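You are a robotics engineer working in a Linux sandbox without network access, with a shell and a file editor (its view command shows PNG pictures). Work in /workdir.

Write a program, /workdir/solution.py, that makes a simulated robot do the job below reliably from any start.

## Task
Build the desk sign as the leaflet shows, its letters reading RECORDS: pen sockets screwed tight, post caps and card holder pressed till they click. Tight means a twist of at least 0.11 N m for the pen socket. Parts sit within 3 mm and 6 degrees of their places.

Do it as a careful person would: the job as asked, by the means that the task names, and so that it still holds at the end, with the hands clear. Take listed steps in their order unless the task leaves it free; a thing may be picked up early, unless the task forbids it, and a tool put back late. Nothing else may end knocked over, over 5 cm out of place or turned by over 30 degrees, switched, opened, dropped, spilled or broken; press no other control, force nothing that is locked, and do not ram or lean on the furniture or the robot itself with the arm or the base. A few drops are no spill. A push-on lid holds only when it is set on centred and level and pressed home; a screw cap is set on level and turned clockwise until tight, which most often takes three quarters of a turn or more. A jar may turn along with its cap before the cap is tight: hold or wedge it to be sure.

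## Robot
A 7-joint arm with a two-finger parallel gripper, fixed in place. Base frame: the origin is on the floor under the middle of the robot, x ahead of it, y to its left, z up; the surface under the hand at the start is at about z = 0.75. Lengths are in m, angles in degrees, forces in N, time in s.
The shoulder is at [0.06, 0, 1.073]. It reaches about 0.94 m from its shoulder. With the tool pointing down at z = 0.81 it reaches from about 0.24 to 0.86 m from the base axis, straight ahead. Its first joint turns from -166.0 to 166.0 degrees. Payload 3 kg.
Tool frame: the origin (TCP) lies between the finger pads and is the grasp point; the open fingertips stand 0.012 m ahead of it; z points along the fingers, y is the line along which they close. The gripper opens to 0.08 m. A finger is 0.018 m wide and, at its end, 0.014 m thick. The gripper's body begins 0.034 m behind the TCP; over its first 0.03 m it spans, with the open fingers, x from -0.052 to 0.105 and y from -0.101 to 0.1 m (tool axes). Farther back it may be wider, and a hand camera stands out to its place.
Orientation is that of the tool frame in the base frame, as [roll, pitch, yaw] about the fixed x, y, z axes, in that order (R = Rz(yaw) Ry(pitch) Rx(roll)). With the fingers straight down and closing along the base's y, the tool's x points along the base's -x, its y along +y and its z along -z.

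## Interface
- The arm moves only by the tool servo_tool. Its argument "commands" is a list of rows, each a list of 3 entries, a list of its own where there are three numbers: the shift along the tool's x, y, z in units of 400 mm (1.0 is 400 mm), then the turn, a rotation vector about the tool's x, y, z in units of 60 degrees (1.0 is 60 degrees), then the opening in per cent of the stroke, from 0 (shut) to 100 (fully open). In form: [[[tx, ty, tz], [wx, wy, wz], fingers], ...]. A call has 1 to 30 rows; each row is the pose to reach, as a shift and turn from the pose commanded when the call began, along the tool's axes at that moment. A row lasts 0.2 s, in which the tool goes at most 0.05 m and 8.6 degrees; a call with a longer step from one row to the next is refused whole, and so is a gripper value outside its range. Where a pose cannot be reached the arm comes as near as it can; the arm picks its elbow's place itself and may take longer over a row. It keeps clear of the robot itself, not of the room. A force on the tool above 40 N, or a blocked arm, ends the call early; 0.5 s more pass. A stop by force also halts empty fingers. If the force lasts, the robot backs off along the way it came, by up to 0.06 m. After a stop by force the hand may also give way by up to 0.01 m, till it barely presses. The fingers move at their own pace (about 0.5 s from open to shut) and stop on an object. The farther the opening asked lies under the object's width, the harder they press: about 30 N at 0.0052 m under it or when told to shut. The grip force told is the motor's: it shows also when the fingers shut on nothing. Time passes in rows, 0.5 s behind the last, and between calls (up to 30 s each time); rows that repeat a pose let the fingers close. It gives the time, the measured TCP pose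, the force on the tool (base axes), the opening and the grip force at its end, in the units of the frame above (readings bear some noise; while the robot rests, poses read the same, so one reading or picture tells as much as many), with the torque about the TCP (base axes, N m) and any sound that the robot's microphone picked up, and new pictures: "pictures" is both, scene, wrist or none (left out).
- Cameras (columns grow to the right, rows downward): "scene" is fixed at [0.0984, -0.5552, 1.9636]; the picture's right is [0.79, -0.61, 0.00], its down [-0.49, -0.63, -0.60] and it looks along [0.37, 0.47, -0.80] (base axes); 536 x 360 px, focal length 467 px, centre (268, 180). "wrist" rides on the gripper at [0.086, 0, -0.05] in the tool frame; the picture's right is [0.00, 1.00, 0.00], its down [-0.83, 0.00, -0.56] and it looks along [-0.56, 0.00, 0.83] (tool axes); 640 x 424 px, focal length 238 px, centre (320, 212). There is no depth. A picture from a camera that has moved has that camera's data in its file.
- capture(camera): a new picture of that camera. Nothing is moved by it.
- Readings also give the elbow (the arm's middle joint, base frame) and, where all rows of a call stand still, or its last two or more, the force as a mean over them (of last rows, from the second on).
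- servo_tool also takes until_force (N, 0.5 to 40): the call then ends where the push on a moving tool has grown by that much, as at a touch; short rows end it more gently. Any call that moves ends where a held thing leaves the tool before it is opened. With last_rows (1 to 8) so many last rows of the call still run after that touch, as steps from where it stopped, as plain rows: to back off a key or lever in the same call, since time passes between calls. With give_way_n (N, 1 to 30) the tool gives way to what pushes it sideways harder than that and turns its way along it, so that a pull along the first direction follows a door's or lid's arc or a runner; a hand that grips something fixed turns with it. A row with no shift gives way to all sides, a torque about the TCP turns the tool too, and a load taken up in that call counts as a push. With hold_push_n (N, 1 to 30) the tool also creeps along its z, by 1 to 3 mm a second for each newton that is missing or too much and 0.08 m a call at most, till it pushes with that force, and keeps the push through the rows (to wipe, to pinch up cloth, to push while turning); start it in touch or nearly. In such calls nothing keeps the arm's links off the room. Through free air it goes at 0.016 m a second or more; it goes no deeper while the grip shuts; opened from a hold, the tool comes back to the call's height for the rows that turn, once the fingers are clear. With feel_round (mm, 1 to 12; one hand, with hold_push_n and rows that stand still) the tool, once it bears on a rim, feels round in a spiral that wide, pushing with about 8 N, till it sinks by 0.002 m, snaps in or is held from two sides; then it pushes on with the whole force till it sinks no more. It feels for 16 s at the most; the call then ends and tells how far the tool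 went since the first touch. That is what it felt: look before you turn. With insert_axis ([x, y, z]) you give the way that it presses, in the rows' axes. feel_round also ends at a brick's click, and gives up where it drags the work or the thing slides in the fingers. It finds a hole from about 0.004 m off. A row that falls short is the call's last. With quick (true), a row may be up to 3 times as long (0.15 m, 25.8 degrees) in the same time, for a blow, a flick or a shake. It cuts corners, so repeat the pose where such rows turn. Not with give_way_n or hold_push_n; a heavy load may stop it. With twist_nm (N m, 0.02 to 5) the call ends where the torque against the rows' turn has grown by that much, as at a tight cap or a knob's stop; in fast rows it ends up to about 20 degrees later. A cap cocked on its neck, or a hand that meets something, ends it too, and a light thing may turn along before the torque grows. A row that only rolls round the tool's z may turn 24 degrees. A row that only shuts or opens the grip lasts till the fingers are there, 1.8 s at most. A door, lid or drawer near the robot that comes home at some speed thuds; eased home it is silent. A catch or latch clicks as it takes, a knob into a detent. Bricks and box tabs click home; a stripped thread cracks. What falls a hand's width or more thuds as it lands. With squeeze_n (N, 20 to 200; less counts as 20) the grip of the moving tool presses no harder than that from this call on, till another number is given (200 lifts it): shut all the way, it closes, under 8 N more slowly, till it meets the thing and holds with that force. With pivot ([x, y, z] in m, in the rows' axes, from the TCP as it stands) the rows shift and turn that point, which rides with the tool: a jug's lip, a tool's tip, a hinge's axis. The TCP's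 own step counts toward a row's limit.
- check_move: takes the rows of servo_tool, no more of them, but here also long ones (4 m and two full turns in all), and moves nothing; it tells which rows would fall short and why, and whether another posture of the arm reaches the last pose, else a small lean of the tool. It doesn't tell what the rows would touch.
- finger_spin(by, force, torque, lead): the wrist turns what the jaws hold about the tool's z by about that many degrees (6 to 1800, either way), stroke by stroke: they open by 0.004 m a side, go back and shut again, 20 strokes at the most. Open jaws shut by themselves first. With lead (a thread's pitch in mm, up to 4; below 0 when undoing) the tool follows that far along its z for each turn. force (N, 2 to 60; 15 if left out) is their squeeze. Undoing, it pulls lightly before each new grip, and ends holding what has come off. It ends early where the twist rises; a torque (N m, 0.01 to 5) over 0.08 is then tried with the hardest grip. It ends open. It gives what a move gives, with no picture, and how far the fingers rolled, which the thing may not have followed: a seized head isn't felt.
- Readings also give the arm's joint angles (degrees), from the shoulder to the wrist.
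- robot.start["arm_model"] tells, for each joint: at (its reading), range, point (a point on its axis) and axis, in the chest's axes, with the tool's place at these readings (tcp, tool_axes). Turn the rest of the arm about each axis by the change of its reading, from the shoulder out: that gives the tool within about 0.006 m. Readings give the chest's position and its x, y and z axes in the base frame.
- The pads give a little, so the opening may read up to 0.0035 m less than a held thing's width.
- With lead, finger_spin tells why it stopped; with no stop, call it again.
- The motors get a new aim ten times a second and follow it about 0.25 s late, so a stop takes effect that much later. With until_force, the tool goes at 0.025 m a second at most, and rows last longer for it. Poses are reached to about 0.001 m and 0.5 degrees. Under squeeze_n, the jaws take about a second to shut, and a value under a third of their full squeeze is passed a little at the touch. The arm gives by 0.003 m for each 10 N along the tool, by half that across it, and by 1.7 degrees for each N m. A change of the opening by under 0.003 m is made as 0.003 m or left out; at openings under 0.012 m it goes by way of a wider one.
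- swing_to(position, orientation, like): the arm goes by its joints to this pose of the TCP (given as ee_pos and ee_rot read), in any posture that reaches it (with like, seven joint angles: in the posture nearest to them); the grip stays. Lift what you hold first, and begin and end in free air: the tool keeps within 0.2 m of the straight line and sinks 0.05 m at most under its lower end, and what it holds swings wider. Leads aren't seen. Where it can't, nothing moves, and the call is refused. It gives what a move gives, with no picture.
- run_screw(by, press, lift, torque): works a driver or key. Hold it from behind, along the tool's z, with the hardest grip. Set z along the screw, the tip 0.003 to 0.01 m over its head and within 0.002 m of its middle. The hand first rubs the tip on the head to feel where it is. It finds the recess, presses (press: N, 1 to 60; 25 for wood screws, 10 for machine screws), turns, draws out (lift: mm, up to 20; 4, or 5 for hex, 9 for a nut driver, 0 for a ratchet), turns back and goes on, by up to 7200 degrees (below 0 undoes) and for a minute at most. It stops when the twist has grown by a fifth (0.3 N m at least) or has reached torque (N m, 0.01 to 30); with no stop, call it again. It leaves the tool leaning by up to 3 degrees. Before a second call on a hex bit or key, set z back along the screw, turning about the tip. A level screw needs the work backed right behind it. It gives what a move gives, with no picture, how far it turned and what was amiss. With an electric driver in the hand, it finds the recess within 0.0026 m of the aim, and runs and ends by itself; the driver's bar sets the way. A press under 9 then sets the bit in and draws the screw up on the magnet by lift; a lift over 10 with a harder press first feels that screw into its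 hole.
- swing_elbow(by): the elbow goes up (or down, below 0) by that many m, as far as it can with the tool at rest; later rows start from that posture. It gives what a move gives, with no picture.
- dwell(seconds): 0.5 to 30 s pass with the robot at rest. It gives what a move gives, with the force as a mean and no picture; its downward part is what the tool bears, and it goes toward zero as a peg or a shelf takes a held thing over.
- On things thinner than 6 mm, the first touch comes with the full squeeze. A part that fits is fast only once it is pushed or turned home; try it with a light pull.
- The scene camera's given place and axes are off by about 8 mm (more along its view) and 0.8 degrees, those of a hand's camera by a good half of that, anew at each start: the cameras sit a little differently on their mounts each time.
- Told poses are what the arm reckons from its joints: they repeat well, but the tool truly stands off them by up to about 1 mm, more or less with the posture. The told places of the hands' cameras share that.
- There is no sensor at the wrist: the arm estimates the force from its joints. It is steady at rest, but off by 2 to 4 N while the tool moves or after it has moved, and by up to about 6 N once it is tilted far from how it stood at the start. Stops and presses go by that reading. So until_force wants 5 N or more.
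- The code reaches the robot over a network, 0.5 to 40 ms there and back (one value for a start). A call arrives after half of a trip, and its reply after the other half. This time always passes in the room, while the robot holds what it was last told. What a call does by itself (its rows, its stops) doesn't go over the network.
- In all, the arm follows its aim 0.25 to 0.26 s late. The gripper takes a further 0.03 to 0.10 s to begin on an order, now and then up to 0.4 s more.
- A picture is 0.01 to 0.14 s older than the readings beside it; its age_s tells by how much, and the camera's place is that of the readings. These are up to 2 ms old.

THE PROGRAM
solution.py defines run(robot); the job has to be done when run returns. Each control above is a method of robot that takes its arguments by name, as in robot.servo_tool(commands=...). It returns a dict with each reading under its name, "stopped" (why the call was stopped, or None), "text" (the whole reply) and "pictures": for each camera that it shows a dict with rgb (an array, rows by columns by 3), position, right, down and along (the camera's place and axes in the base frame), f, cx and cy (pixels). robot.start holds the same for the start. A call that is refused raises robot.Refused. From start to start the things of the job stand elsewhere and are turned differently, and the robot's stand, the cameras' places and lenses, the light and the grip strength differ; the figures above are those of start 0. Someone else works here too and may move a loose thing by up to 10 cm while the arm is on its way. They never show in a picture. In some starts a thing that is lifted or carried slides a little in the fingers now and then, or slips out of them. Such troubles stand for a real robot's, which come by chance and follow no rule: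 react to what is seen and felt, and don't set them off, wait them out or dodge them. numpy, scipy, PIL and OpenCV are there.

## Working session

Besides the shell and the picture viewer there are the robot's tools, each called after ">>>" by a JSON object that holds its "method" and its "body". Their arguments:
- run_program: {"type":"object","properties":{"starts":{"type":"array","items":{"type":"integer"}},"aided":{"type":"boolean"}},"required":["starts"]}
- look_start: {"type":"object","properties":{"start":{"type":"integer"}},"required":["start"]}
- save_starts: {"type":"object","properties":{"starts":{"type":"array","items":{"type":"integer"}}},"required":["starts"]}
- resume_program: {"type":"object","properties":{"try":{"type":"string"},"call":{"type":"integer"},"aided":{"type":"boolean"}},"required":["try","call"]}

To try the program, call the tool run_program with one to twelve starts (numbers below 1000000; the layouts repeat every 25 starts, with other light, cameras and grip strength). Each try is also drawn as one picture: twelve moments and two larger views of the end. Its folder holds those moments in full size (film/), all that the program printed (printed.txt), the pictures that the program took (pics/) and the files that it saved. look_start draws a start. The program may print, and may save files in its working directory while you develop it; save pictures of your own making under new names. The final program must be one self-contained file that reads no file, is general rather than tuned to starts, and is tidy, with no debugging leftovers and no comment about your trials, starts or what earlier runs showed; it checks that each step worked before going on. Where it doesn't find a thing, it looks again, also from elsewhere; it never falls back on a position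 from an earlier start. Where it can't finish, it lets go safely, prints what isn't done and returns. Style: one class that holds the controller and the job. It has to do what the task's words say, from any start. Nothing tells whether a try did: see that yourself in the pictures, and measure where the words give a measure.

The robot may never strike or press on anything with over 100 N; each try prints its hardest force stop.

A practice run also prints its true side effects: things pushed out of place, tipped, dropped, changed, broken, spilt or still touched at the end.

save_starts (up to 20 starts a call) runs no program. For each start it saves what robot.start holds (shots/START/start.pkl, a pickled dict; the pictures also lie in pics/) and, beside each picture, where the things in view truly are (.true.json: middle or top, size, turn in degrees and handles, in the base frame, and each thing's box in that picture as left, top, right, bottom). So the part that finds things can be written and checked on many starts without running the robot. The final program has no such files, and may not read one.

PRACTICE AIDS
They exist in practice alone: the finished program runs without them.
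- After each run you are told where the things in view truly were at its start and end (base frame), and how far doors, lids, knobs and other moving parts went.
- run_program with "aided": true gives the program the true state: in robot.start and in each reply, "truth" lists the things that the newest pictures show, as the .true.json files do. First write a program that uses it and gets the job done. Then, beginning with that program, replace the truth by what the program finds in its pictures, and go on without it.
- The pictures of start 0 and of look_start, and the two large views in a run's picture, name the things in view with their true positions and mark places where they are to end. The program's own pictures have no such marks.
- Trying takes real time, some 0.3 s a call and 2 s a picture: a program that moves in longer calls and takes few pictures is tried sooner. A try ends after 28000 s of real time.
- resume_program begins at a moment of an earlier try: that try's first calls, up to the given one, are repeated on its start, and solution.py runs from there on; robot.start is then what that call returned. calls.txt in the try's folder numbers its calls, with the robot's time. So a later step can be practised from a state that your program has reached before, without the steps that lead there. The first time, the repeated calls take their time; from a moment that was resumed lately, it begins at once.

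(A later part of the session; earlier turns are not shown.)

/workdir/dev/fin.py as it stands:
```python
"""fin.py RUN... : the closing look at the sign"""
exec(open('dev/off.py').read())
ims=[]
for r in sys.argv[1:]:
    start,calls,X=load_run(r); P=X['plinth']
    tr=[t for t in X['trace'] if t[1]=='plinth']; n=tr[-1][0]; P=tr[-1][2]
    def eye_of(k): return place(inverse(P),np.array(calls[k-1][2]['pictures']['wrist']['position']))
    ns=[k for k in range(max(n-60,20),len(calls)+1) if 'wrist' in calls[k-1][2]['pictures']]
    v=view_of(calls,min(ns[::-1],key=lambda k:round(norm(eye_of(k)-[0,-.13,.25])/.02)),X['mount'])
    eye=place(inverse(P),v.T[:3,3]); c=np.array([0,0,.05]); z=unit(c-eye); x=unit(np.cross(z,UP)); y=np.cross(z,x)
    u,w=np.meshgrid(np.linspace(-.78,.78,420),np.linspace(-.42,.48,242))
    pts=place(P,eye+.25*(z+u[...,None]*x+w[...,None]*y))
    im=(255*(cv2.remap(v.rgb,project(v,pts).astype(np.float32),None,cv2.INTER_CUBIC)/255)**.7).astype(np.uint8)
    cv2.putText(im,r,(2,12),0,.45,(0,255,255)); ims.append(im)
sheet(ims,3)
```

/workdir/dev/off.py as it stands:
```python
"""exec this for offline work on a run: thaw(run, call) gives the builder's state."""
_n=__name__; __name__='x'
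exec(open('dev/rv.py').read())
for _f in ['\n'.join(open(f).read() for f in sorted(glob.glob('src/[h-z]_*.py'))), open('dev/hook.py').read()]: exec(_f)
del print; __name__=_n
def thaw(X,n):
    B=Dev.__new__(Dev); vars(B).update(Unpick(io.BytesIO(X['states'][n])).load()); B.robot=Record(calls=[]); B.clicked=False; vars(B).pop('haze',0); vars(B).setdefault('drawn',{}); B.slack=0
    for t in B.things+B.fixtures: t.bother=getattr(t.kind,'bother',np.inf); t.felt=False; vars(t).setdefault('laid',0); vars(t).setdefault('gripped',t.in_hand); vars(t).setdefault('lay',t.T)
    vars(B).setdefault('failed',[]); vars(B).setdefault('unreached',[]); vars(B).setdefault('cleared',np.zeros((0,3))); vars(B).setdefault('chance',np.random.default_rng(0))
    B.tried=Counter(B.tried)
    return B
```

>>> {"method": "run_program", "body": {"starts": [181,187,189,190,191,192,193,194,195,196,197,198]}}

```text
start 181: the program ran to its end; ended at 1346 s after 727 calls; force stops 0; side effects: none; picture: runs/046_start181/film.png
truly, at the start (base frame, m): sign plinth middle [0.585, 0.06, 0.766], turned -90.0 degrees; letter block middle [0.515, 0.415, 0.78], turned -90.0 degrees; letter block middle [0.747, 0.391, 0.772], turned 88.0 degrees; letter block middle [0.515, 0.295, 0.78], turned -90.0 degrees; letter block middle [0.515, 0.475, 0.78], turned -90.0 degrees; letter block middle [0.749, 0.471, 0.772], turned 163.0 degrees; letter block middle [0.734, 0.324, 0.772], turned 178.0 degrees; letter block middle [0.357, 0.296, 0.772], turned 155.0 degrees; grooved post middle [0.648, 0.48, 0.802], turned -90.0 degrees; grooved post middle [0.648, 0.425, 0.802], turned -90.0 degrees; name plate middle [0.7, 0.385, 0.788], turned -90.0 degrees; red desk pen middle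 [0.665, -0.368, 0.834], turned -91.0 degrees; blue desk pen middle [0.667, -0.308, 0.834], turned -91.0 degrees; clip pot middle [0.576, -0.232, 0.781], turned -146.0 degrees; card pack middle [0.669, -0.205, 0.794], turned -91.0 degrees; violet inkpot middle [0.52, -0.117, 0.783], turned 65.0 degrees
truly, at the end (base frame, m): sign plinth middle [0.584, 0.059, 0.766], turned -90.0 degrees; letter block middle [0.525, 0.18, 0.786], turned -90.0 degrees; letter block middle [0.524, 0.14, 0.786], turned -91.0 degrees; letter block middle [0.524, 0.1, 0.786], turned -90.0 degrees; letter block middle [0.524, 0.06, 0.786], turned -90.0 degrees; letter block middle [0.524, 0.02, 0.786], turned -90.0 degrees; letter block middle [0.524, -0.021, 0.786], turned -90.0 degrees; letter block middle [0.523, -0.06, 0.786], turned -91.0 degrees; grooved post middle [0.641, -0.031, 0.802], turned 90.0 degrees; grooved post middle [0.642, 0.149, 0.802], turned -91.0 degrees; name plate middle [0.641, 0.059, 0.804], turned -90.0 degrees; red desk pen middle [0.577, -0.016, 0.854], turned -120.0 degrees; blue desk pen middle [0.577, -0.071, 0.854], turned -121.0 degrees; clip pot middle [0.579, 0.186, 0.783], turned -56.0 degrees; card pack middle [0.578, 0.111, 0.804], turned -90.0 degrees; violet inkpot middle [0.578, 0.039, 0.793], turned 91.0 degrees
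the pen socket slipped out; the pen socket is not where it was; the sign is built; calls 727 cpu 76

start 187: the program ran to its end; ended at 1553 s after 818 calls; force stops 0; side effects: none; picture: runs/046_start187/film.png
truly, at the start (base frame, m): sign plinth middle [0.685, -0.04, 0.766], turned -90.0 degrees; letter block middle [0.615, 0.315, 0.78], turned -90.0 degrees; letter block middle [0.68, 0.285, 0.78], turned -90.0 degrees; letter block middle [0.512, 0.195, 0.772], turned -127.0 degrees; letter block middle [0.615, 0.375, 0.78], turned -90.0 degrees; letter block middle [0.68, 0.225, 0.78], turned -90.0 degrees; letter block middle [0.68, 0.345, 0.78], turned -90.0 degrees; letter block middle [0.615, 0.255, 0.78], turned -90.0 degrees; grooved post middle [0.748, 0.38, 0.802], turned -90.0 degrees; grooved post middle [0.748, 0.325, 0.802], turned -90.0 degrees; name plate middle [0.8, 0.285, 0.788], turned -90.0 degrees; red desk pen middle [0.778, -0.455, 0.834], turned -86.0 degrees; blue desk pen middle [0.774, -0.395, 0.834], turned -86.0 degrees; clip pot middle [0.649, -0.267, 0.781], turned 25.0 degrees; card pack middle [0.767, -0.292, 0.794], turned -86.0 degrees; violet inkpot middle [0.607, -0.403, 0.791], turned -158.0 degrees
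truly, at the end (base frame, m): sign plinth middle [0.684, -0.04, 0.766], turned -90.0 degrees; letter block middle [0.624, -0.08, 0.786], turned -91.0 degrees; letter block middle [0.625, 0.041, 0.786], turned -90.0 degrees; letter block middle [0.624, 0.0, 0.786], turned -90.0 degrees; letter block middle [0.624, -0.04, 0.786], turned -90.0 degrees; letter block middle [0.625, 0.081, 0.786], turned -90.0 degrees; letter block middle [0.623, -0.12, 0.786], turned -89.0 degrees; letter block middle [0.623, -0.16, 0.786], turned -90.0 degrees; grooved post middle [0.74, -0.131, 0.802], turned 90.0 degrees; grooved post middle [0.742, 0.049, 0.802], turned -91.0 degrees; name plate middle [0.741, -0.041, 0.804], turned -90.0 degrees; red desk pen middle [0.677, -0.116, 0.854], turned 74.0 degrees; blue desk pen middle [0.677, -0.17, 0.854], turned 87.0 degrees; clip pot middle [0.679, 0.086, 0.783], turned 9.0 degrees; card pack middle [0.678, 0.011, 0.804], turned -91.0 degrees; violet inkpot middle [0.678, -0.06, 0.793], turned -91.0 degrees
the clip pot is not where it was; the letter is not where it was; the sign is built; calls 818 cpu 93

start 189: the program ran to its end; ended at 1348 s after 745 calls; force stops 0; side effects: none; picture: runs/046_start189/film.png
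truly, at the start (base frame, m): sign plinth middle [0.635, 0.01, 0.766], turned -90.0 degrees; letter block middle [0.565, 0.365, 0.78], turned -90.0 degrees; letter block middle [0.63, 0.335, 0.78], turned -90.0 degrees; letter block middle [0.465, 0.235, 0.772], turned 102.0 degrees; letter block middle [0.565, 0.425, 0.78], turned -90.0 degrees; letter block middle [0.63, 0.275, 0.78], turned -90.0 degrees; letter block middle [0.793, 0.42, 0.772], turned -14.0 degrees; letter block middle [0.565, 0.305, 0.78], turned -90.0 degrees; grooved post middle [0.698, 0.43, 0.802], turned -90.0 degrees; grooved post middle [0.698, 0.375, 0.802], turned -90.0 degrees; name plate middle [0.75, 0.335, 0.788], turned -90.0 degrees; red desk pen middle [0.734, -0.413, 0.834], turned -90.0 degrees; blue desk pen middle [0.735, -0.353, 0.834], turned -90.0 degrees; clip pot middle [0.631, -0.275, 0.781], turned -13.0 degrees; card pack middle [0.735, -0.25, 0.794], turned -90.0 degrees; violet inkpot middle [0.567, -0.273, 0.791], turned 67.0 degrees
truly, at the end (base frame, m): sign plinth middle [0.635, 0.009, 0.766], turned -90.0 degrees; letter block middle [0.575, 0.13, 0.786], turned -90.0 degrees; letter block middle [0.575, 0.09, 0.786], turned -90.0 degrees; letter block middle [0.575, 0.049, 0.786], turned -90.0 degrees; letter block middle [0.575, 0.009, 0.786], turned -89.0 degrees; letter block middle [0.575, -0.03, 0.786], turned -90.0 degrees; letter block middle [0.575, -0.071, 0.786], turned -90.0 degrees; letter block middle [0.575, -0.111, 0.786], turned -89.0 degrees; grooved post middle [0.692, -0.08, 0.802], turned 90.0 degrees; grooved post middle [0.693, 0.1, 0.802], turned -90.0 degrees; name plate middle [0.692, 0.009, 0.804], turned -90.0 degrees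; red desk pen middle [0.628, -0.066, 0.854], turned -135.0 degrees; blue desk pen middle [0.628, -0.12, 0.854], turned 74.0 degrees; clip pot middle [0.628, 0.136, 0.783], turned 122.0 degrees; card pack middle [0.629, 0.061, 0.804], turned 90.0 degrees; violet inkpot middle [0.629, -0.01, 0.793], turned 90.0 degrees
the pen socket slipped out; the letter slipped out; the sign is built; calls 745 cpu 75

start 190: the program ran to its end; ended at 1780 s after 953 calls; force stops 0; side effects: none; picture: runs/046_start190/film.png
truly, at the start (base frame, m): sign plinth middle [0.641, -0.095, 0.766], turned -90.0 degrees; letter block middle [0.565, 0.265, 0.78], turned -90.0 degrees; letter block middle [0.63, 0.235, 0.78], turned -90.0 degrees; letter block middle [0.565, 0.145, 0.78], turned -90.0 degrees; letter block middle [0.565, 0.325, 0.78], turned -90.0 degrees; letter block middle [0.63, 0.175, 0.78], turned -90.0 degrees; letter block middle [0.791, 0.206, 0.772], turned 146.0 degrees; letter block middle [0.511, 0.191, 0.772], turned 7.0 degrees; grooved post middle [0.698, 0.33, 0.802], turned -90.0 degrees; grooved post middle [0.698, 0.275, 0.802], turned -90.0 degrees; name plate middle [0.75, 0.235, 0.788], turned -90.0 degrees; red desk pen middle [0.726, -0.514, 0.834], turned -88.0 degrees; blue desk pen middle [0.724, -0.454, 0.834], turned -88.0 degrees; clip pot middle [0.556, -0.487, 0.781], turned 87.0 degrees; card pack middle [0.72, -0.351, 0.794], turned -88.0 degrees; violet inkpot middle [0.571, -0.403, 0.791], turned -19.0 degrees
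truly, at the end (base frame, m): sign plinth middle [0.639, -0.095, 0.766], turned -91.0 degrees; letter block middle [0.578, -0.134, 0.786], turned -91.0 degrees; letter block middle [0.58, -0.015, 0.786], turned -91.0 degrees; letter block middle [0.579, -0.055, 0.786], turned -91.0 degrees; letter block middle [0.578, -0.095, 0.786], turned -90.0 degrees; letter block middle [0.581, 0.026, 0.786], turned -91.0 degrees; letter block middle [0.578, -0.174, 0.786], turned -90.0 degrees; letter block middle [0.577, -0.215, 0.786], turned -91.0 degrees; grooved post middle [0.698, -0.006, 0.802], turned -91.0 degrees; grooved post middle [0.695, -0.186, 0.802], turned 89.0 degrees; name plate middle [0.696, -0.096, 0.804], turned -91.0 degrees; red desk pen middle [0.632, -0.171, 0.854], turned -91.0 degrees; blue desk pen middle [0.632, -0.227, 0.854], turned 81.0 degrees; clip pot middle [0.634, 0.031, 0.783], turned -78.0 degrees; card pack middle [0.633, -0.043, 0.804], turned -91.0 degrees; violet inkpot middle [0.633, -0.115, 0.793], turned -91.0 degrees
the card holder slipped out; the letter slipped out; the letter slipped out; the letter is not where it was; the sign is built; calls 953 cpu 171

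start 191: the program ran to its end; ended at 1226 s after 646 calls; force stops 0; side effects: none; picture: runs/046_start191/film.png
truly, at the start (base frame, m): sign plinth middle [0.595, -0.042, 0.766], turned -94.0 degrees; letter block middle [0.742, 0.372, 0.772], turned 66.0 degrees; letter block middle [0.58, 0.285, 0.78], turned -90.0 degrees; letter block middle [0.359, 0.188, 0.772], turned 73.0 degrees; letter block middle [0.739, 0.254, 0.772], turned 21.0 degrees; letter block middle [0.58, 0.225, 0.78], turned -90.0 degrees; letter block middle [0.58, 0.345, 0.78], turned -90.0 degrees; letter block middle [0.431, 0.239, 0.772], turned -71.0 degrees; grooved post middle [0.648, 0.38, 0.802], turned -90.0 degrees; grooved post middle [0.648, 0.325, 0.802], turned -90.0 degrees; name plate middle [0.7, 0.285, 0.788], turned -90.0 degrees; red desk pen middle [0.684, -0.463, 0.834], turned -90.0 degrees; blue desk pen middle [0.685, -0.403, 0.834], turned -90.0 degrees; clip pot middle [0.434, -0.46, 0.768], turned -93.0 degrees; card pack middle [0.685, -0.3, 0.794], turned -90.0 degrees; violet inkpot middle [0.486, -0.258, 0.791], turned 66.0 degrees
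truly, at the end (base frame, m): sign plinth middle [0.593, -0.042, 0.766], turned -95.0 degrees; letter block middle [0.53, -0.077, 0.786], turned -95.0 degrees; letter block middle [0.541, 0.043, 0.786], turned -95.0 degrees; letter block middle [0.537, 0.003, 0.786], turned -94.0 degrees; letter block middle [0.534, -0.037, 0.786], turned -95.0 degrees; letter block middle [0.544, 0.082, 0.786], turned -95.0 degrees; letter block middle [0.527, -0.117, 0.786], turned -95.0 degrees; letter block middle [0.523, -0.157, 0.786], turned -95.0 degrees; grooved post middle [0.643, -0.137, 0.802], turned 85.0 degrees; grooved post middle [0.659, 0.043, 0.802], turned -95.0 degrees; name plate middle [0.651, -0.048, 0.804], turned -95.0 degrees; red desk pen middle [0.58, -0.117, 0.854], turned -125.0 degrees; blue desk pen middle [0.576, -0.17, 0.854], turned 70.0 degrees; clip pot middle [0.598, 0.084, 0.783], turned 40.0 degrees; card pack middle [0.592, 0.009, 0.804], turned -95.0 degrees; violet inkpot middle [0.586, -0.061, 0.793], turned 85.0 degrees
the sign is built; calls 646 cpu 64

start 192: the program ran to its end; ended at 1377 s after 732 calls; force stops 0; side effects: none; picture: runs/046_start192/film.png
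truly, at the start (base frame, m): sign plinth middle [0.635, 0.06, 0.766], turned -90.0 degrees; letter block middle [0.565, 0.415, 0.78], turned -90.0 degrees; letter block middle [0.799, 0.348, 0.772], turned -68.0 degrees; letter block middle [0.441, 0.288, 0.772], turned 156.0 degrees; letter block middle [0.565, 0.475, 0.78], turned -90.0 degrees; letter block middle [0.791, 0.391, 0.772], turned 94.0 degrees; letter block middle [0.63, 0.445, 0.78], turned -90.0 degrees; letter block middle [0.485, 0.306, 0.772], turned 4.0 degrees; grooved post middle [0.698, 0.48, 0.802], turned -90.0 degrees; grooved post middle [0.698, 0.425, 0.802], turned -90.0 degrees; name plate middle [0.75, 0.385, 0.788], turned -90.0 degrees; red desk pen middle [0.734, -0.363, 0.834], turned -90.0 degrees; blue desk pen middle [0.735, -0.303, 0.834], turned -90.0 degrees; clip pot middle [0.575, -0.36, 0.781], turned -90.0 degrees; card pack middle [0.735, -0.2, 0.794], turned -90.0 degrees; violet inkpot middle [0.623, -0.304, 0.791], turned 177.0 degrees
truly, at the end (base frame, m): sign plinth middle [0.633, 0.059, 0.766], turned -91.0 degrees; letter block middle [0.573, 0.019, 0.786], turned -91.0 degrees; letter block middle [0.574, 0.139, 0.786], turned -90.0 degrees; letter block middle [0.573, 0.099, 0.786], turned -91.0 degrees; letter block middle [0.573, 0.059, 0.786], turned -91.0 degrees; letter block middle [0.574, 0.179, 0.786], turned -90.0 degrees; letter block middle [0.572, -0.021, 0.786], turned -91.0 degrees; letter block middle [0.572, -0.061, 0.786], turned -90.0 degrees; grooved post middle [0.69, -0.032, 0.802], turned 89.0 degrees; grooved post middle [0.692, 0.148, 0.802], turned -91.0 degrees; name plate middle [0.691, 0.058, 0.804], turned -91.0 degrees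; red desk pen middle [0.627, -0.017, 0.854], turned -135.0 degrees; blue desk pen middle [0.626, -0.069, 0.854], turned 58.0 degrees; clip pot middle [0.629, 0.185, 0.783], turned -1.0 degrees; card pack middle [0.628, 0.111, 0.804], turned -91.0 degrees; violet inkpot middle [0.626, 0.038, 0.793], turned 90.0 degrees
the sign is built; calls 732 cpu 90

start 193: the program ran to its end; ended at 1293 s after 664 calls; force stops 0; side effects: none; picture: runs/046_start193/film.png
truly, at the start (base frame, m): sign plinth middle [0.635, -0.04, 0.766], turned -90.0 degrees; letter block middle [0.565, 0.315, 0.78], turned -90.0 degrees; letter block middle [0.63, 0.285, 0.78], turned -90.0 degrees; letter block middle [0.565, 0.195, 0.78], turned -90.0 degrees; letter block middle [0.565, 0.375, 0.78], turned -90.0 degrees; letter block middle [0.812, 0.387, 0.758], turned -66.0 degrees; letter block middle [0.63, 0.345, 0.78], turned -90.0 degrees; letter block middle [0.365, 0.191, 0.772], turned 116.0 degrees; grooved post middle [0.698, 0.38, 0.802], turned -90.0 degrees; grooved post middle [0.698, 0.325, 0.802], turned -90.0 degrees; name plate middle [0.75, 0.285, 0.788], turned -90.0 degrees; red desk pen middle [0.734, -0.463, 0.834], turned -90.0 degrees; blue desk pen middle [0.735, -0.403, 0.834], turned -90.0 degrees; clip pot middle [0.535, -0.451, 0.781], turned 78.0 degrees; card pack middle [0.735, -0.3, 0.794], turned -90.0 degrees; violet inkpot middle [0.611, -0.373, 0.791], turned 175.0 degrees
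truly, at the end (base frame, m): sign plinth middle [0.634, -0.041, 0.766], turned -90.0 degrees; letter block middle [0.575, 0.079, 0.786], turned -90.0 degrees; letter block middle [0.575, 0.04, 0.786], turned -90.0 degrees; letter block middle [0.574, 0.0, 0.786], turned -90.0 degrees; letter block middle [0.575, -0.04, 0.786], turned -90.0 degrees; letter block middle [0.573, -0.08, 0.786], turned -90.0 degrees; letter block middle [0.574, -0.12, 0.786], turned -90.0 degrees; letter block middle [0.573, -0.16, 0.786], turned -91.0 degrees; grooved post middle [0.691, -0.131, 0.802], turned 90.0 degrees; grooved post middle [0.692, 0.049, 0.802], turned -91.0 degrees; name plate middle [0.692, -0.042, 0.804], turned -90.0 degrees; red desk pen middle [0.628, -0.117, 0.854], turned -136.0 degrees; blue desk pen middle [0.627, -0.171, 0.854], turned 134.0 degrees; clip pot middle [0.629, 0.084, 0.783], turned 63.0 degrees; card pack middle [0.628, 0.011, 0.804], turned -90.0 degrees; violet inkpot middle [0.628, -0.061, 0.793], turned -91.0 degrees
the sign is built; calls 664 cpu 87

start 194: the program ran to its end; ended at 1330 s after 687 calls; force stops 0; side effects: none; picture: runs/046_start194/film.png
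truly, at the start (base frame, m): sign plinth middle [0.635, -0.09, 0.766], turned -90.0 degrees; letter block middle [0.565, 0.265, 0.78], turned -90.0 degrees; letter block middle [0.63, 0.235, 0.78], turned -90.0 degrees; letter block middle [0.565, 0.145, 0.78], turned -90.0 degrees; letter block middle [0.565, 0.325, 0.78], turned -90.0 degrees; letter block middle [0.798, 0.231, 0.772], turned -172.0 degrees; letter block middle [0.63, 0.295, 0.78], turned -90.0 degrees; letter block middle [0.449, 0.128, 0.772], turned 29.0 degrees; grooved post middle [0.698, 0.33, 0.802], turned -90.0 degrees; grooved post middle [0.698, 0.275, 0.802], turned -90.0 degrees; name plate middle [0.75, 0.235, 0.788], turned -90.0 degrees; red desk pen middle [0.734, -0.513, 0.834], turned -90.0 degrees; blue desk pen middle [0.735, -0.453, 0.834], turned -90.0 degrees; clip pot middle [0.58, -0.429, 0.781], turned -31.0 degrees; card pack middle [0.735, -0.35, 0.794], turned -90.0 degrees; violet inkpot middle [0.498, -0.405, 0.765], turned -33.0 degrees
truly, at the end (base frame, m): sign plinth middle [0.633, -0.092, 0.766], turned -90.0 degrees; letter block middle [0.573, -0.132, 0.786], turned -90.0 degrees; letter block middle [0.574, -0.011, 0.786], turned -90.0 degrees; letter block middle [0.574, -0.051, 0.786], turned -90.0 degrees; letter block middle [0.574, -0.091, 0.786], turned -90.0 degrees; letter block middle [0.575, 0.029, 0.786], turned -90.0 degrees; letter block middle [0.573, -0.171, 0.786], turned -91.0 degrees; letter block middle [0.573, -0.212, 0.786], turned -90.0 degrees; grooved post middle [0.692, -0.002, 0.802], turned -90.0 degrees; grooved post middle [0.691, -0.182, 0.802], turned 90.0 degrees; name plate middle [0.692, -0.093, 0.804], turned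 -90.0 degrees; red desk pen middle [0.627, -0.167, 0.854], turned -120.0 degrees; blue desk pen middle [0.627, -0.223, 0.854], turned 75.0 degrees; clip pot middle [0.629, 0.034, 0.783], turned 136.0 degrees; card pack middle [0.627, -0.041, 0.804], turned -90.0 degrees; violet inkpot middle [0.628, -0.111, 0.793], turned -91.0 degrees
the sign is built; calls 687 cpu 88

start 195: the program ran to its end; ended at 1603 s after 855 calls; force stops 0; side effects: none; picture: runs/046_start195/film.png
truly, at the start (base frame, m): sign plinth middle [0.589, 0.005, 0.766], turned -89.0 degrees; letter block middle [0.515, 0.365, 0.78], turned -90.0 degrees; letter block middle [0.58, 0.335, 0.78], turned -90.0 degrees; letter block middle [0.439, 0.305, 0.772], turned -163.0 degrees; letter block middle [0.515, 0.425, 0.78], turned -90.0 degrees; letter block middle [0.738, 0.363, 0.772], turned -24.0 degrees; letter block middle [0.58, 0.395, 0.78], turned -90.0 degrees; letter block middle [0.356, 0.224, 0.772], turned -3.0 degrees; grooved post middle [0.648, 0.43, 0.802], turned -90.0 degrees; grooved post middle [0.648, 0.375, 0.802], turned -90.0 degrees; name plate middle [0.7, 0.335, 0.788], turned -90.0 degrees; red desk pen middle [0.684, -0.413, 0.834], turned -90.0 degrees; blue desk pen middle [0.685, -0.353, 0.834], turned -90.0 degrees; clip pot middle [0.489, -0.302, 0.781], turned -8.0 degrees; card pack middle [0.685, -0.25, 0.794], turned -90.0 degrees; violet inkpot middle [0.549, -0.364, 0.791], turned 88.0 degrees
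truly, at the end (base frame, m): sign plinth middle [0.586, 0.003, 0.766], turned -89.0 degrees; letter block middle [0.527, -0.038, 0.786], turned -89.0 degrees; letter block middle [0.524, 0.082, 0.786], turned -89.0 degrees; letter block middle [0.526, 0.042, 0.786], turned -89.0 degrees; letter block middle [0.527, 0.002, 0.786], turned -89.0 degrees; letter block middle [0.524, 0.122, 0.786], turned -89.0 degrees; letter block middle [0.528, -0.078, 0.786], turned -89.0 degrees; letter block middle [0.529, -0.119, 0.786], turned -89.0 degrees; grooved post middle [0.642, 0.094, 0.802], turned -89.0 degrees; grooved post middle [0.646, -0.086, 0.802], turned 91.0 degrees; name plate middle [0.644, 0.005, 0.804], turned -89.0 degrees; red desk pen middle [0.582, -0.073, 0.854], turned 76.0 degrees; blue desk pen middle [0.584, -0.126, 0.854], turned 76.0 degrees; clip pot middle [0.578, 0.129, 0.783], turned -157.0 degrees; card pack middle [0.58, 0.054, 0.804], turned -89.0 degrees; violet inkpot middle [0.581, -0.017, 0.793], turned 91.0 degrees
the card pack slipped out; the card pack slipped out; the fingers met something at the card pack; the card pack is not where it was; the sign is built; calls 855 cpu 93

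start 196: the program ran to its end; ended at 1265 s after 688 calls; force stops 1, the hardest at 60 N; side effects: none; picture: runs/046_start196/film.png
truly, at the start (base frame, m): sign plinth middle [0.635, 0.06, 0.766], turned -90.0 degrees; letter block middle [0.565, 0.415, 0.78], turned -90.0 degrees; letter block middle [0.783, 0.378, 0.772], turned -96.0 degrees; letter block middle [0.487, 0.347, 0.772], turned -7.0 degrees; letter block middle [0.565, 0.475, 0.78], turned -90.0 degrees; letter block middle [0.63, 0.325, 0.78], turned -90.0 degrees; letter block middle [0.63, 0.445, 0.78], turned -90.0 degrees; letter block middle [0.449, 0.285, 0.772], turned -46.0 degrees; grooved post middle [0.698, 0.48, 0.802], turned -90.0 degrees; grooved post middle [0.698, 0.425, 0.802], turned -90.0 degrees; name plate middle [0.75, 0.385, 0.788], turned -90.0 degrees; red desk pen middle [0.734, -0.363, 0.834], turned -90.0 degrees; blue desk pen middle [0.735, -0.303, 0.834], turned -90.0 degrees; clip pot middle [0.633, -0.294, 0.781], turned 140.0 degrees; card pack middle [0.735, -0.2, 0.794], turned -90.0 degrees; violet inkpot middle [0.487, -0.242, 0.765], turned 16.0 degrees
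truly, at the end (base frame, m): sign plinth middle [0.632, 0.058, 0.766], turned -91.0 degrees; letter block middle [0.571, 0.019, 0.786], turned -91.0 degrees; letter block middle [0.574, 0.14, 0.786], turned -91.0 degrees; letter block middle [0.573, 0.099, 0.786], turned -91.0 degrees; letter block middle [0.572, 0.06, 0.786], turned -91.0 degrees; letter block middle [0.575, 0.179, 0.786], turned -91.0 degrees; letter block middle [0.57, -0.02, 0.786], turned -93.0 degrees; letter block middle [0.57, -0.061, 0.786], turned -91.0 degrees; grooved post middle [0.688, -0.033, 0.802], turned 89.0 degrees; grooved post middle [0.691, 0.147, 0.802], turned -91.0 degrees; name plate middle [0.69, 0.057, 0.804], turned -91.0 degrees; red desk pen middle [0.624, -0.017, 0.854], turned -137.0 degrees; blue desk pen middle [0.623, -0.072, 0.854], turned -136.0 degrees; clip pot middle [0.628, 0.184, 0.783], turned -97.0 degrees; card pack middle [0.627, 0.11, 0.804], turned -91.0 degrees; violet inkpot middle [0.626, 0.039, 0.793], turned -91.0 degrees
the clip pot is not where it was; the sign is built; calls 688 cpu 69

start 197: the program ran to its end; ended at 1462 s after 742 calls; force stops 0; side effects: none; picture: runs/046_start197/film.png
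truly, at the start (base frame, m): sign plinth middle [0.591, 0.004, 0.766], turned -93.0 degrees; letter block middle [0.515, 0.365, 0.78], turned -90.0 degrees; letter block middle [0.58, 0.335, 0.78], turned -90.0 degrees; letter block middle [0.432, 0.243, 0.772], turned 13.0 degrees; letter block middle [0.515, 0.425, 0.78], turned -90.0 degrees; letter block middle [0.58, 0.275, 0.78], turned -90.0 degrees; letter block middle [0.58, 0.395, 0.78], turned -90.0 degrees; letter block middle [0.371, 0.282, 0.772], turned -36.0 degrees; grooved post middle [0.648, 0.43, 0.802], turned -90.0 degrees; grooved post middle [0.648, 0.375, 0.802], turned -90.0 degrees; name plate middle [0.7, 0.335, 0.788], turned -90.0 degrees; red desk pen middle [0.684, -0.413, 0.834], turned -90.0 degrees; blue desk pen middle [0.685, -0.353, 0.834], turned -90.0 degrees; clip pot middle [0.528, -0.36, 0.781], turned 83.0 degrees; card pack middle [0.685, -0.25, 0.794], turned -90.0 degrees; violet inkpot middle [0.524, -0.214, 0.791], turned 164.0 degrees
truly, at the end (base frame, m): sign plinth middle [0.586, 0.012, 0.766], turned -93.0 degrees; letter block middle [0.524, -0.025, 0.786], turned -93.0 degrees; letter block middle [0.531, 0.095, 0.786], turned -93.0 degrees; letter block middle [0.529, 0.055, 0.786], turned -93.0 degrees; letter block middle [0.526, 0.015, 0.786], turned -93.0 degrees; letter block middle [0.533, 0.135, 0.786], turned -93.0 degrees; letter block middle [0.522, -0.065, 0.786], turned -93.0 degrees; letter block middle [0.52, -0.105, 0.786], turned -93.0 degrees; grooved post middle [0.649, 0.098, 0.802], turned -93.0 degrees; grooved post middle [0.639, -0.081, 0.802], turned 87.0 degrees; name plate middle [0.644, 0.009, 0.804], turned -93.0 degrees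; red desk pen middle [0.576, -0.063, 0.854], turned -93.0 degrees; blue desk pen middle [0.573, -0.119, 0.854], turned -64.0 degrees; clip pot middle [0.587, 0.138, 0.783], turned -129.0 degrees; card pack middle [0.583, 0.064, 0.804], turned -93.0 degrees; violet inkpot middle [0.579, -0.008, 0.793], turned -94.0 degrees
the post slipped out; there is no room to take the post; the post cap is not where it was; the sign is built; calls 742 cpu 123

start 198: the program ran to its end; ended at 1310 s after 707 calls; force stops 0; side effects: none; picture: runs/046_start198/film.png
truly, at the start (base frame, m): sign plinth middle [0.35, -0.477, 0.766], turned -135.0 degrees; letter block middle [0.552, -0.177, 0.78], turned -135.0 degrees; letter block middle [0.753, -0.299, 0.772], turned 167.0 degrees; letter block middle [0.467, -0.262, 0.78], turned -135.0 degrees; letter block middle [0.685, -0.367, 0.772], turned -114.0 degrees; letter block middle [0.534, -0.286, 0.78], turned -135.0 degrees; letter block middle [0.619, -0.202, 0.78], turned -135.0 degrees; letter block middle [0.377, -0.15, 0.772], turned -167.0 degrees; grooved post middle [0.692, -0.225, 0.802], turned -135.0 degrees; grooved post middle [0.653, -0.264, 0.802], turned -135.0 degrees; name plate middle [0.661, -0.329, 0.788], turned -135.0 degrees; red desk pen middle [0.121, -0.847, 0.834], turned -135.0 degrees; blue desk pen middle [0.164, -0.804, 0.834], turned -135.0 degrees; clip pot middle [-0.041, -0.66, 0.768], turned -135.0 degrees; card pack middle [0.237, -0.732, 0.794], turned -135.0 degrees; violet inkpot middle [0.112, -0.636, 0.791], turned 159.0 degrees
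truly, at the end (base frame, m): sign plinth middle [0.348, -0.475, 0.766], turned -136.0 degrees; letter block middle [0.393, -0.349, 0.786], turned -136.0 degrees; letter block middle [0.365, -0.377, 0.786], turned -136.0 degrees; letter block middle [0.336, -0.405, 0.786], turned -136.0 degrees; letter block middle [0.306, -0.432, 0.786], turned -136.0 degrees; letter block middle [0.278, -0.46, 0.786], turned -136.0 degrees; letter block middle [0.249, -0.488, 0.786], turned -136.0 degrees; letter block middle [0.221, -0.516, 0.786], turned -136.0 degrees; grooved post middle [0.324, -0.58, 0.802], turned 44.0 degrees; grooved post middle [0.453, -0.454, 0.802], turned -136.0 degrees; name plate middle [0.389, -0.517, 0.804], turned -136.0 degrees; red desk pen middle [0.29, -0.524, 0.854], turned -106.0 degrees; blue desk pen middle [0.251, -0.561, 0.854], turned 29.0 degrees; clip pot middle [0.435, -0.383, 0.783], turned 96.0 degrees; card pack middle [0.381, -0.435, 0.804], turned -136.0 degrees; violet inkpot middle [0.33, -0.485, 0.793], turned -136.0 degrees
the sign is built; calls 707 cpu 89
```

```bash
cd /workdir && cat dev/ends.py && ls runs/046_start196 && grep -B12 -A6 "passed its limit" runs/046_start196/log.txt | cut -c1-200; python dev/fin.py $(ls runs | grep ^046)
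```

```text
"""ends.py FILE: lines 'start: x y x y ...' (mm; plinth, 7 letters, 2 posts, plate, red, blue, pot, pack, inkpot)"""
import sys,numpy as np
N=dict(plate=(0,58),red=(76,-6),blue=(130,-6),pot=(-126,-6),pack=(-51,-6),ink=(20,-6)); ALL=[]
for l in open(sys.argv[1]):
    s,v=l.split(':'); P=np.array(v.split(),float).reshape(-1,2); c=P[0]; let=P[1:8]
    fwd=P[10]-let.mean(0); y=fwd/np.linalg.norm(fwd); x=np.array([y[1],-y[0]])
    order=np.argsort(let@x); po=np.argsort(P[8:10]@x)
    A=np.vstack([[0,0],[0,0],[(40*k,-60) for k in range(-3,4)],[(-89.5,58),(89.5,58)],N['pot'],N['ink']]); Bp=np.vstack([c,c,let[order],P[8:10][po],P[13],P[15]])
    a,b=A-A.mean(0),Bp-Bp.mean(0); t=np.arctan2((a[:,0]*b[:,1]-a[:,1]*b[:,0]).sum(),(a*b).sum()); R=np.array([[np.cos(t),-np.sin(t)],[np.sin(t),np.cos(t)]])
    loc=lambda p:(p-Bp.mean(0))@R+A.mean(0)
    rest=np.linalg.norm(loc(Bp)-A,axis=1).max(); e={k:loc(P[10+i])-v for i,(k,v) in enumerate(N.items())}; ALL.append(list(e.values()))
    print(s,'others<=%.1f'%rest,' '.join('%s %.1f(%.1f,%.1f)'%(k,np.linalg.norm(d),*d) for k,d in e.items() if k in('plate','red','blue','pack')))
print('mean',dict(zip(N,np.mean(ALL,0).round(1).tolist())),'sd',dict(zip(N,np.std(ALL,0).round(1).tolist())))
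calls.pkl
calls.txt
film
film.png
log.txt
pics
printed.txt
solution.py
   refit #53 pen socket 0.83 (258.5 154.7 10.9 | 90.0 0.0 -104.3) [-0.4 -0.3 0.0 | 0.0 0.0 -0.7] [ 0.4 -0.1]
  TAKE #53 inkpot None (294.2 -121.6 15.0 | 100.9 90.0 27.3) tool (302.1 -148.5 27.0 | -180.0 0.0 -73.6) open 29 cost 10.3 aside cpu 33
   refit #56 inkpot 0.73 (294.2 -122.1 15.0 | 90.8 90.0 17.4) [0.0 -0.4 0.0 | -0.0 -0.0 0.2] 
     #58 servo_ until_for=9 z 27.1 F [0.2, -0.1, 0.0] gap 36.7  
   refit #59 inkpot 0.60 (294.3 -122.0 15.0 | 98.0 90.0 24.6) [0.2 0.1 -0.0 | 0.0 -0.0 0.1] 
     #64 servo_ until_for=9 z 41.3 F [0.3, -0.5, -0.1] gap 23.4  
   hold #65 0.72 [-0.0 0.0 -0.9 | -0.3 1.0 0.8]
     #66 servo_ until_for=9 z 31.9 F [0.5, 0.3, 0.4] gap 23.4  
     #67 servo_ until_for=6 z 27.0 F [0.7, -0.8, 1.0] gap 23.4 row 12: touch 
   refit #70 inkpot 0.69 (-144.0 -193.7 15.0 | -35.9 90.0 -6.2) [-0.6 -0.4 -0.0 | -0.0 0.0 -0.5] 
STEP #70 0 pen socket  
  SLIDE #70 tray (325.0 15.8 -0.0 | -0.0 -0.0 0.0) by [  -0. -120.   -0.] tool (345.0 15.8 26.0 | -180.0 0.0 -89.8) cost 16.8
     #75 servo_  z 59.8 F [2.1, 1.4, 0.3] gap 79.9 row 2: the force on the tool passed its limit at 60 N (the readings are from after the stop) 
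     #76 servo_ until_for=5 z 58.3 F [1.4, -0.9, 0.1] gap 79.9 row 1: touch 
     #77 servo_ hold_push=22 z 57.4 F [-2.0, 0.5, 20.5] gap 79.9  
     #78 servo_ hold_push=22 z 26.2 F [3.2, 1.0, 23.6] gap 79.9  
   follow #82 tray 0.64 [-2.7 43.9 -0.0 | -0.0 -0.0 2.2]
STEP #82 0 pen socket  
  TAKE #82 pen socket   (258.5 154.7 10.9 | 90.0 0.0 -104.3) tool (237.3 160.1 18.6 | 180.0 -15.0 165.7) open 28 cost 10.4 aside cpu 38
```

View /workdir/v/a.png

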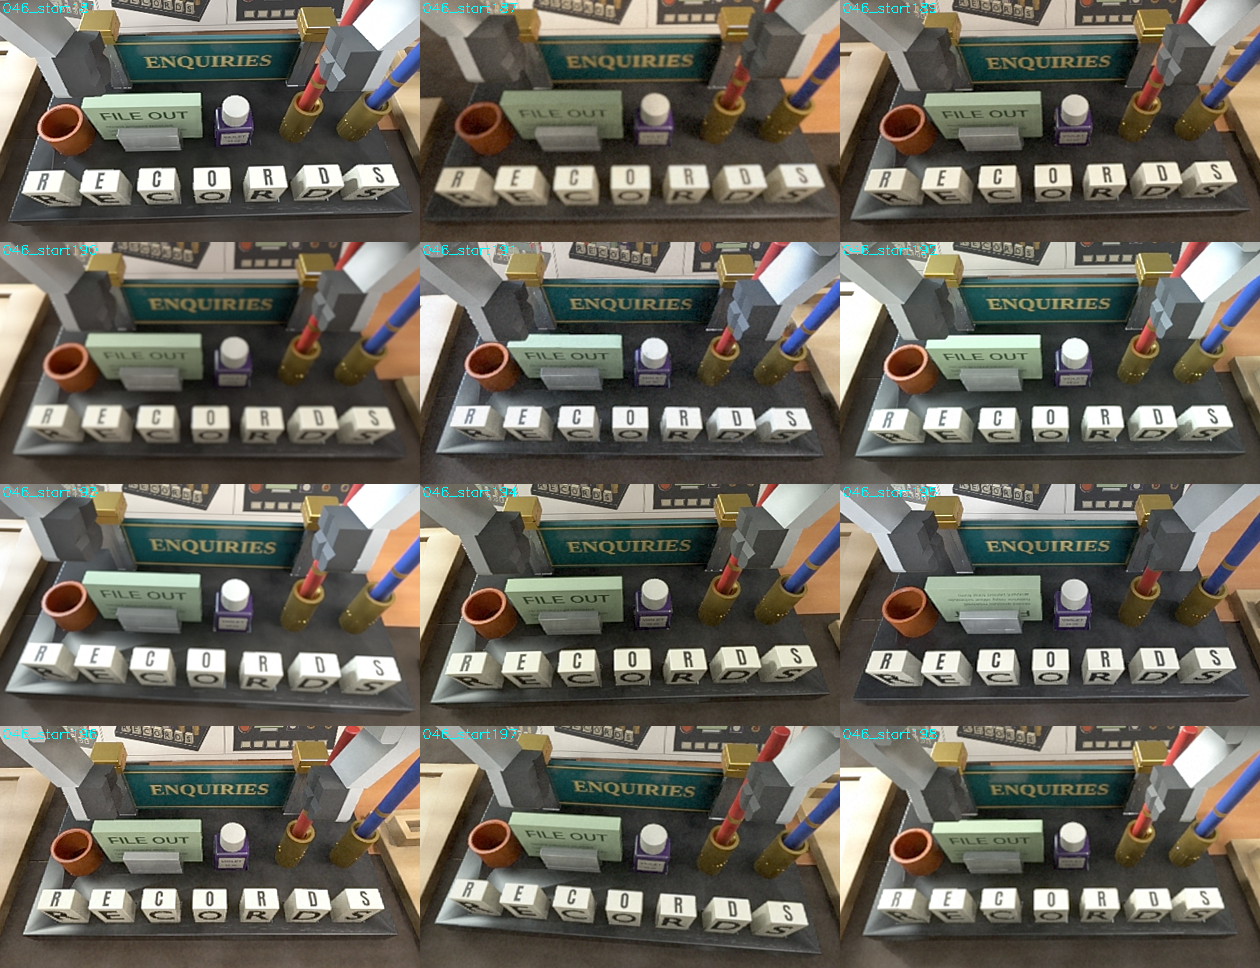

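```bash
cd /workdir && awk '/STEP #[0-9]+ 10 /{f=1} /STEP #[0-9]+ 11 /{f=0} f' runs/046_start195/log.txt | grep -v "servo_ until_for\|follow" | cut -c1-190; grep -n "clip pot" runs/046_start196/log.txt | cut -c1-200 | head -20; sed -n 72,80p runs/046_start196/calls.txt
```

```text
STEP #461 10 card pack  
  TAKE #461 card pack   (263.4 -5.1 18.0 | -0.0 0.0 -0.6) tool (263.4 -5.1 60.0 | -180.0 -15.0 179.4) open 18 cost 0.9 home cpu 68
   refit #465 card pack 0.88 (263.0 -5.9 18.0 | -0.0 0.0 -0.8) [-0.4 -0.8 0.0 | 0.0 0.0 -0.2] [0.4 0. ]
   refit #468 card pack 0.94 (262.4 -5.7 18.0 | -0.0 0.0 -0.7) [-0.6 0.2 -0.0 | -0.0 -0.0 0.1] [0.4 0. ]
  OVER #471
     #472 servo_  z 161.3 F [-0.1, -1.6, -1.0] gap 0.0 row 4: the held thing left the tool 
  FORGET #472 card pack (242.1 -5.7 119.6 | 0.1 -0.1 -0.9)
PRINT the card pack slipped out
STEP #474 10 card pack  
  FOUND #485 card pack 0.92 (263.4 -5.2 18.0 | -0.0 0.0 -0.8)
  SEEK #485 card pack 1 -> 0
  TAKE #485 card pack   (263.4 -5.2 18.0 | -0.0 0.0 -0.8) tool (263.4 -5.2 60.0 | -180.0 -15.0 179.2) open 18 cost 0.9 home cpu 69
   refit #489 card pack 0.86 (262.9 -5.1 18.0 | -0.0 0.0 -0.8) [-0.5 0.1 -0.0 | 0.0 0.0 -0.1] [0.6 0. ]
   refit #492 card pack 0.95 (262.9 -5.0 18.0 | -0.0 0.0 -0.7) [0.0 0.1 -0.0 | -0.0 -0.0 0.1] [0.6 0. ]
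  OVER #494
     #495 servo_  z 161.3 F [-0.2, -1.8, -1.9] gap 0.0 row 6: the held thing left the tool 
  FORGET #495 card pack (182.6 -7.3 119.2 | -0.2 -0.1 -0.7)
PRINT the card pack slipped out
STEP #497 10 card pack  
  FOUND #508 card pack 0.46 (259.4 -4.3 20.6 | 2.2 3.4 -0.3)
  SEEK #508 card pack 1 -> 0
   refit #511 card pack 0.81 (262.4 -5.6 72.5 | -177.8 3.4 -1.1) [-0.0 0.7 -0.0 | -0.0 0.0 -0.8] [ 0.  -0.2]
   refit #515 card pack 0.57 (260.2 -11.8 72.5 | -177.8 3.4 8.4) [-2.4 -6.5 0.0 | -0.0 0.0 9.5] [ 0.  -0.6]
  TAKE #515 card pack   (260.2 -11.8 72.5 | -177.8 3.4 8.4) tool (259.5 -11.5 62.5 | 177.7 11.6 -172.2) open 18 cost 13.4 aside cpu 71
   refit #519 card pack 0.46 (261.5 -12.2 72.5 | -177.8 3.4 7.0) [1.4 -0.3 0.0 | 0.0 -0.0 -1.3] [ 0.  -0.6]
  FORGET #523 card pack (261.5 -12.2 72.5 | -177.8 3.4 7.0)
PRINT the fingers met something at the card pack
STEP #525 10 card pack  
  FOUND #536 card pack 0.45 (263.6 -6.9 18.0 | 0.0 0.0 1.2)
  SEEK #536 card pack 1 -> 0
   refit #540 card pack 0.58 (255.2 -18.0 70.0 | -180.0 0.0 14.3) [-8.3 -11.1 0.0 | -0.0 0.0 13.2] [ 0.  -0.7]
  TAKE #540 card pack   (255.2 -18.0 70.0 | -180.0 0.0 14.3) tool (255.2 -18.0 48.0 | 180.0 -0.0 -165.7) open 18 cost 14.7 aside cpu 74
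     #542 swing_ position=[0.553, -0.1953, 1.0734] orientati=[-180.0, -0.2, -22.2] like=[-21.598886140224778, -3.1063656301797096, 0.005087757784366431, 121.93763804233478, -0.00765719908912
   refit #548 card pack 0.22 (255.2 -18.0 70.0 | -180.0 0.0 14.3) [0.0 0.0 0.0 | 0.0 0.0 0.0] [ 0.  -0.7]
  FORGET #548 card pack (255.2 -18.0 70.0 | -180.0 0.0 14.3)
PRINT the card pack is not where it was
STEP #550 10 card pack  
  FOUND #557 card pack 0.46 (263.5 -6.7 18.0 | 0.0 0.0 0.7)
  SEEK #557 card pack 1 -> 0
  TAKE #557 card pack   (263.5 -6.7 70.0 | -180.0 0.0 0.7) tool (255.0 -6.8 68.5 | -180.0 -45.0 0.7) open 18 cost 12.0 aside cpu 79
   refit #560 card pack 0.67 (263.9 -5.7 70.0 | -180.0 0.0 -0.6) [0.3 1.0 -0.0 | 0.0 0.0 -1.3] [ 0.  -0.3]
   refit #563 card pack 0.72 (264.4 -5.8 70.0 | -180.0 0.0 -0.2) [0.5 -0.1 0.0 | -0.0 0.0 0.4] [ 0.  -0.3]
   hold #571 0.78 [0.1 0.2 0.1 | -0.2 -0.6 0.2]
   refit #576 card pack 0.74 (-376.9 -247.1 44.0 | 93.0 90.0 -57.4) [0.3 0.4 0.0 | -0.0 -0.0 0.6] [ 0.  -0.3]
STEP #576 10 card pack  
  TAKE #576 card pack   (-376.9 -247.1 44.0 | 93.0 90.0 -57.4) tool (-413.4 -267.9 44.0 | 180.0 -60.0 29.6) open 18 cost 6.3 aside cpu 79
   refit #579 card pack 1.00 (-377.2 -246.9 44.0 | 92.7 90.0 -58.1) [-0.3 0.4 -0.0 | -0.0 0.0 -0.5] [ 0.  -0.3]
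   refit #582 card pack 0.96 (-376.9 -246.8 44.0 | 83.3 90.0 -67.5) [0.3 0.1 0.0 | -0.0 0.0 0.1] [ 0.  -0.3]
   hold #588 0.90 [-0.3 -0.1 -0.7 | 0.1 -1.5 0.4]
   refit #593 card pack 0.89 (-399.6 -179.6 -0.0 | 0.0 -0.0 -135.5) [0.6 0.4 0.0 | -0.0 0.0 0.5] [ 0.  -0.3]
STEP #593 10 card pack  
  TAKE #593 card pack   (-399.6 -179.6 -0.0 | 0.0 -0.0 -135.5) tool (-399.6 -179.6 42.0 | 180.0 -15.0 44.5) open 18 cost 0.9 home cpu 80
   refit #596 card pack 0.97 (-399.8 -179.9 0.0 | 0.0 -0.0 -135.4) [-0.2 -0.3 0.0 | 0.0 -0.0 0.1] [ 0.  -0.3]
   refit #599 card pack 0.98 (-399.6 -179.8 0.0 | 0.0 -0.0 -135.3) [0.2 0.1 0.0 | -0.0 0.0 0.0] [ 0.  -0.3]
  OVER #601
   hold #606 0.86 [-0.0 -0.1 -0.0 | 0.2 -0.3 0.3]
   refit #606 card holder 0.89 (-49.9 -8.9 16.0 | -0.0 -0.0 0.5) [-0.8 0.1 -0.0 | -0.0 -0.0 0.4] 
   seat [-0.8 0.1 -0.0 | 0.0 0.0 0.0]
   inserted #609 [0.2 -0.0 0.3 | -0.0 0.1 -0.2]
   refit #612 card pack 0.96 (-49.5 -8.3 28.0 | -0.0 -0.0 0.0) [-0.5 0.5 -0.0 | -0.0 -0.0 -0.0] [ 0.  -0.3]
   misfit 0.24
216:STEP #405 9 clip pot  
217:  TAKE #405 clip pot   (351.6 -75.6 14.0 | -0.0 0.0 92.4) tool (351.6 -75.6 42.0 | -180.0 -0.0 -72.6) open 42 cost 0.6 home cpu 53
218:   refit #408 clip pot 0.10 (351.6 -75.6 14.0 | -0.0 0.0 92.4) [0.0 0.0 0.0 | 0.0 0.0 0.0] [2.4 0. ]
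219:  FORGET #408 clip pot (351.6 -75.6 14.0 | -0.0 0.0 92.4)
220:PRINT the clip pot is not where it was
221:STEP #410 9 clip pot  
225:  FOUND #417 clip pot 0.82 (378.4 -6.3 14.0 | -0.0 -0.0 90.2)
226:  SEEK #417 clip pot 1 -> 0
227:  SLIDE #417 clip pot (378.4 -6.3 14.0 | -0.0 -0.0 90.2) by [-30. -52.  -0.] tool (378.2 -5.9 63.0 | -180.0 35.0 -59.8) cost 20.5
228:   refit #420 clip pot 0.73 (378.3 -6.1 14.0 | -0.0 -0.0 90.2) [-0.2 0.2 -0.0 | -0.0 -0.0 -0.0] [1.9 0. ]
232:   refit #427 clip pot 0.69 (349.4 -57.6 14.0 | -0.0 0.0 90.2) [0.9 0.5 0.0 | -0.0 -0.0 0.0] [2.2 0. ]
233:STEP #427 9 clip pot  
234:  TAKE #427 clip pot   (349.4 -57.6 14.0 | -0.0 0.0 90.2) tool (349.4 -57.6 42.0 | -180.0 -0.0 -89.8) open 42 cost 0.6 home cpu 58
235:   refit #430 clip pot 0.88 (349.7 -58.3 14.0 | -0.0 -0.0 90.2) [0.4 -0.7 0.0 | 0.0 0.0 -0.0] [2.6 0. ]
237:   refit #433 clip pot 0.70 (349.7 -58.1 14.0 | -0.0 0.0 90.2) [0.0 0.2 0.0 | -0.0 -0.0 -0.0] [2.8 0. ]
246:   refit #445 clip pot 0.93 (-124.1 -6.4 16.0 | 0.0 -0.0 -0.1) [1.1 0.4 0.0 | -0.0 0.0 -0.0] [3.2 0. ]
72 136.8 s servo_tool
73 137.7 s servo_tool
74 138.7 s servo_tool
75 139.4 s servo_tool
76 140.1 s servo_tool
77 141.8 s servo_tool
78 146.3 s servo_tool
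79 147.3 s servo_tool
80 148.6 s servo_tool
```

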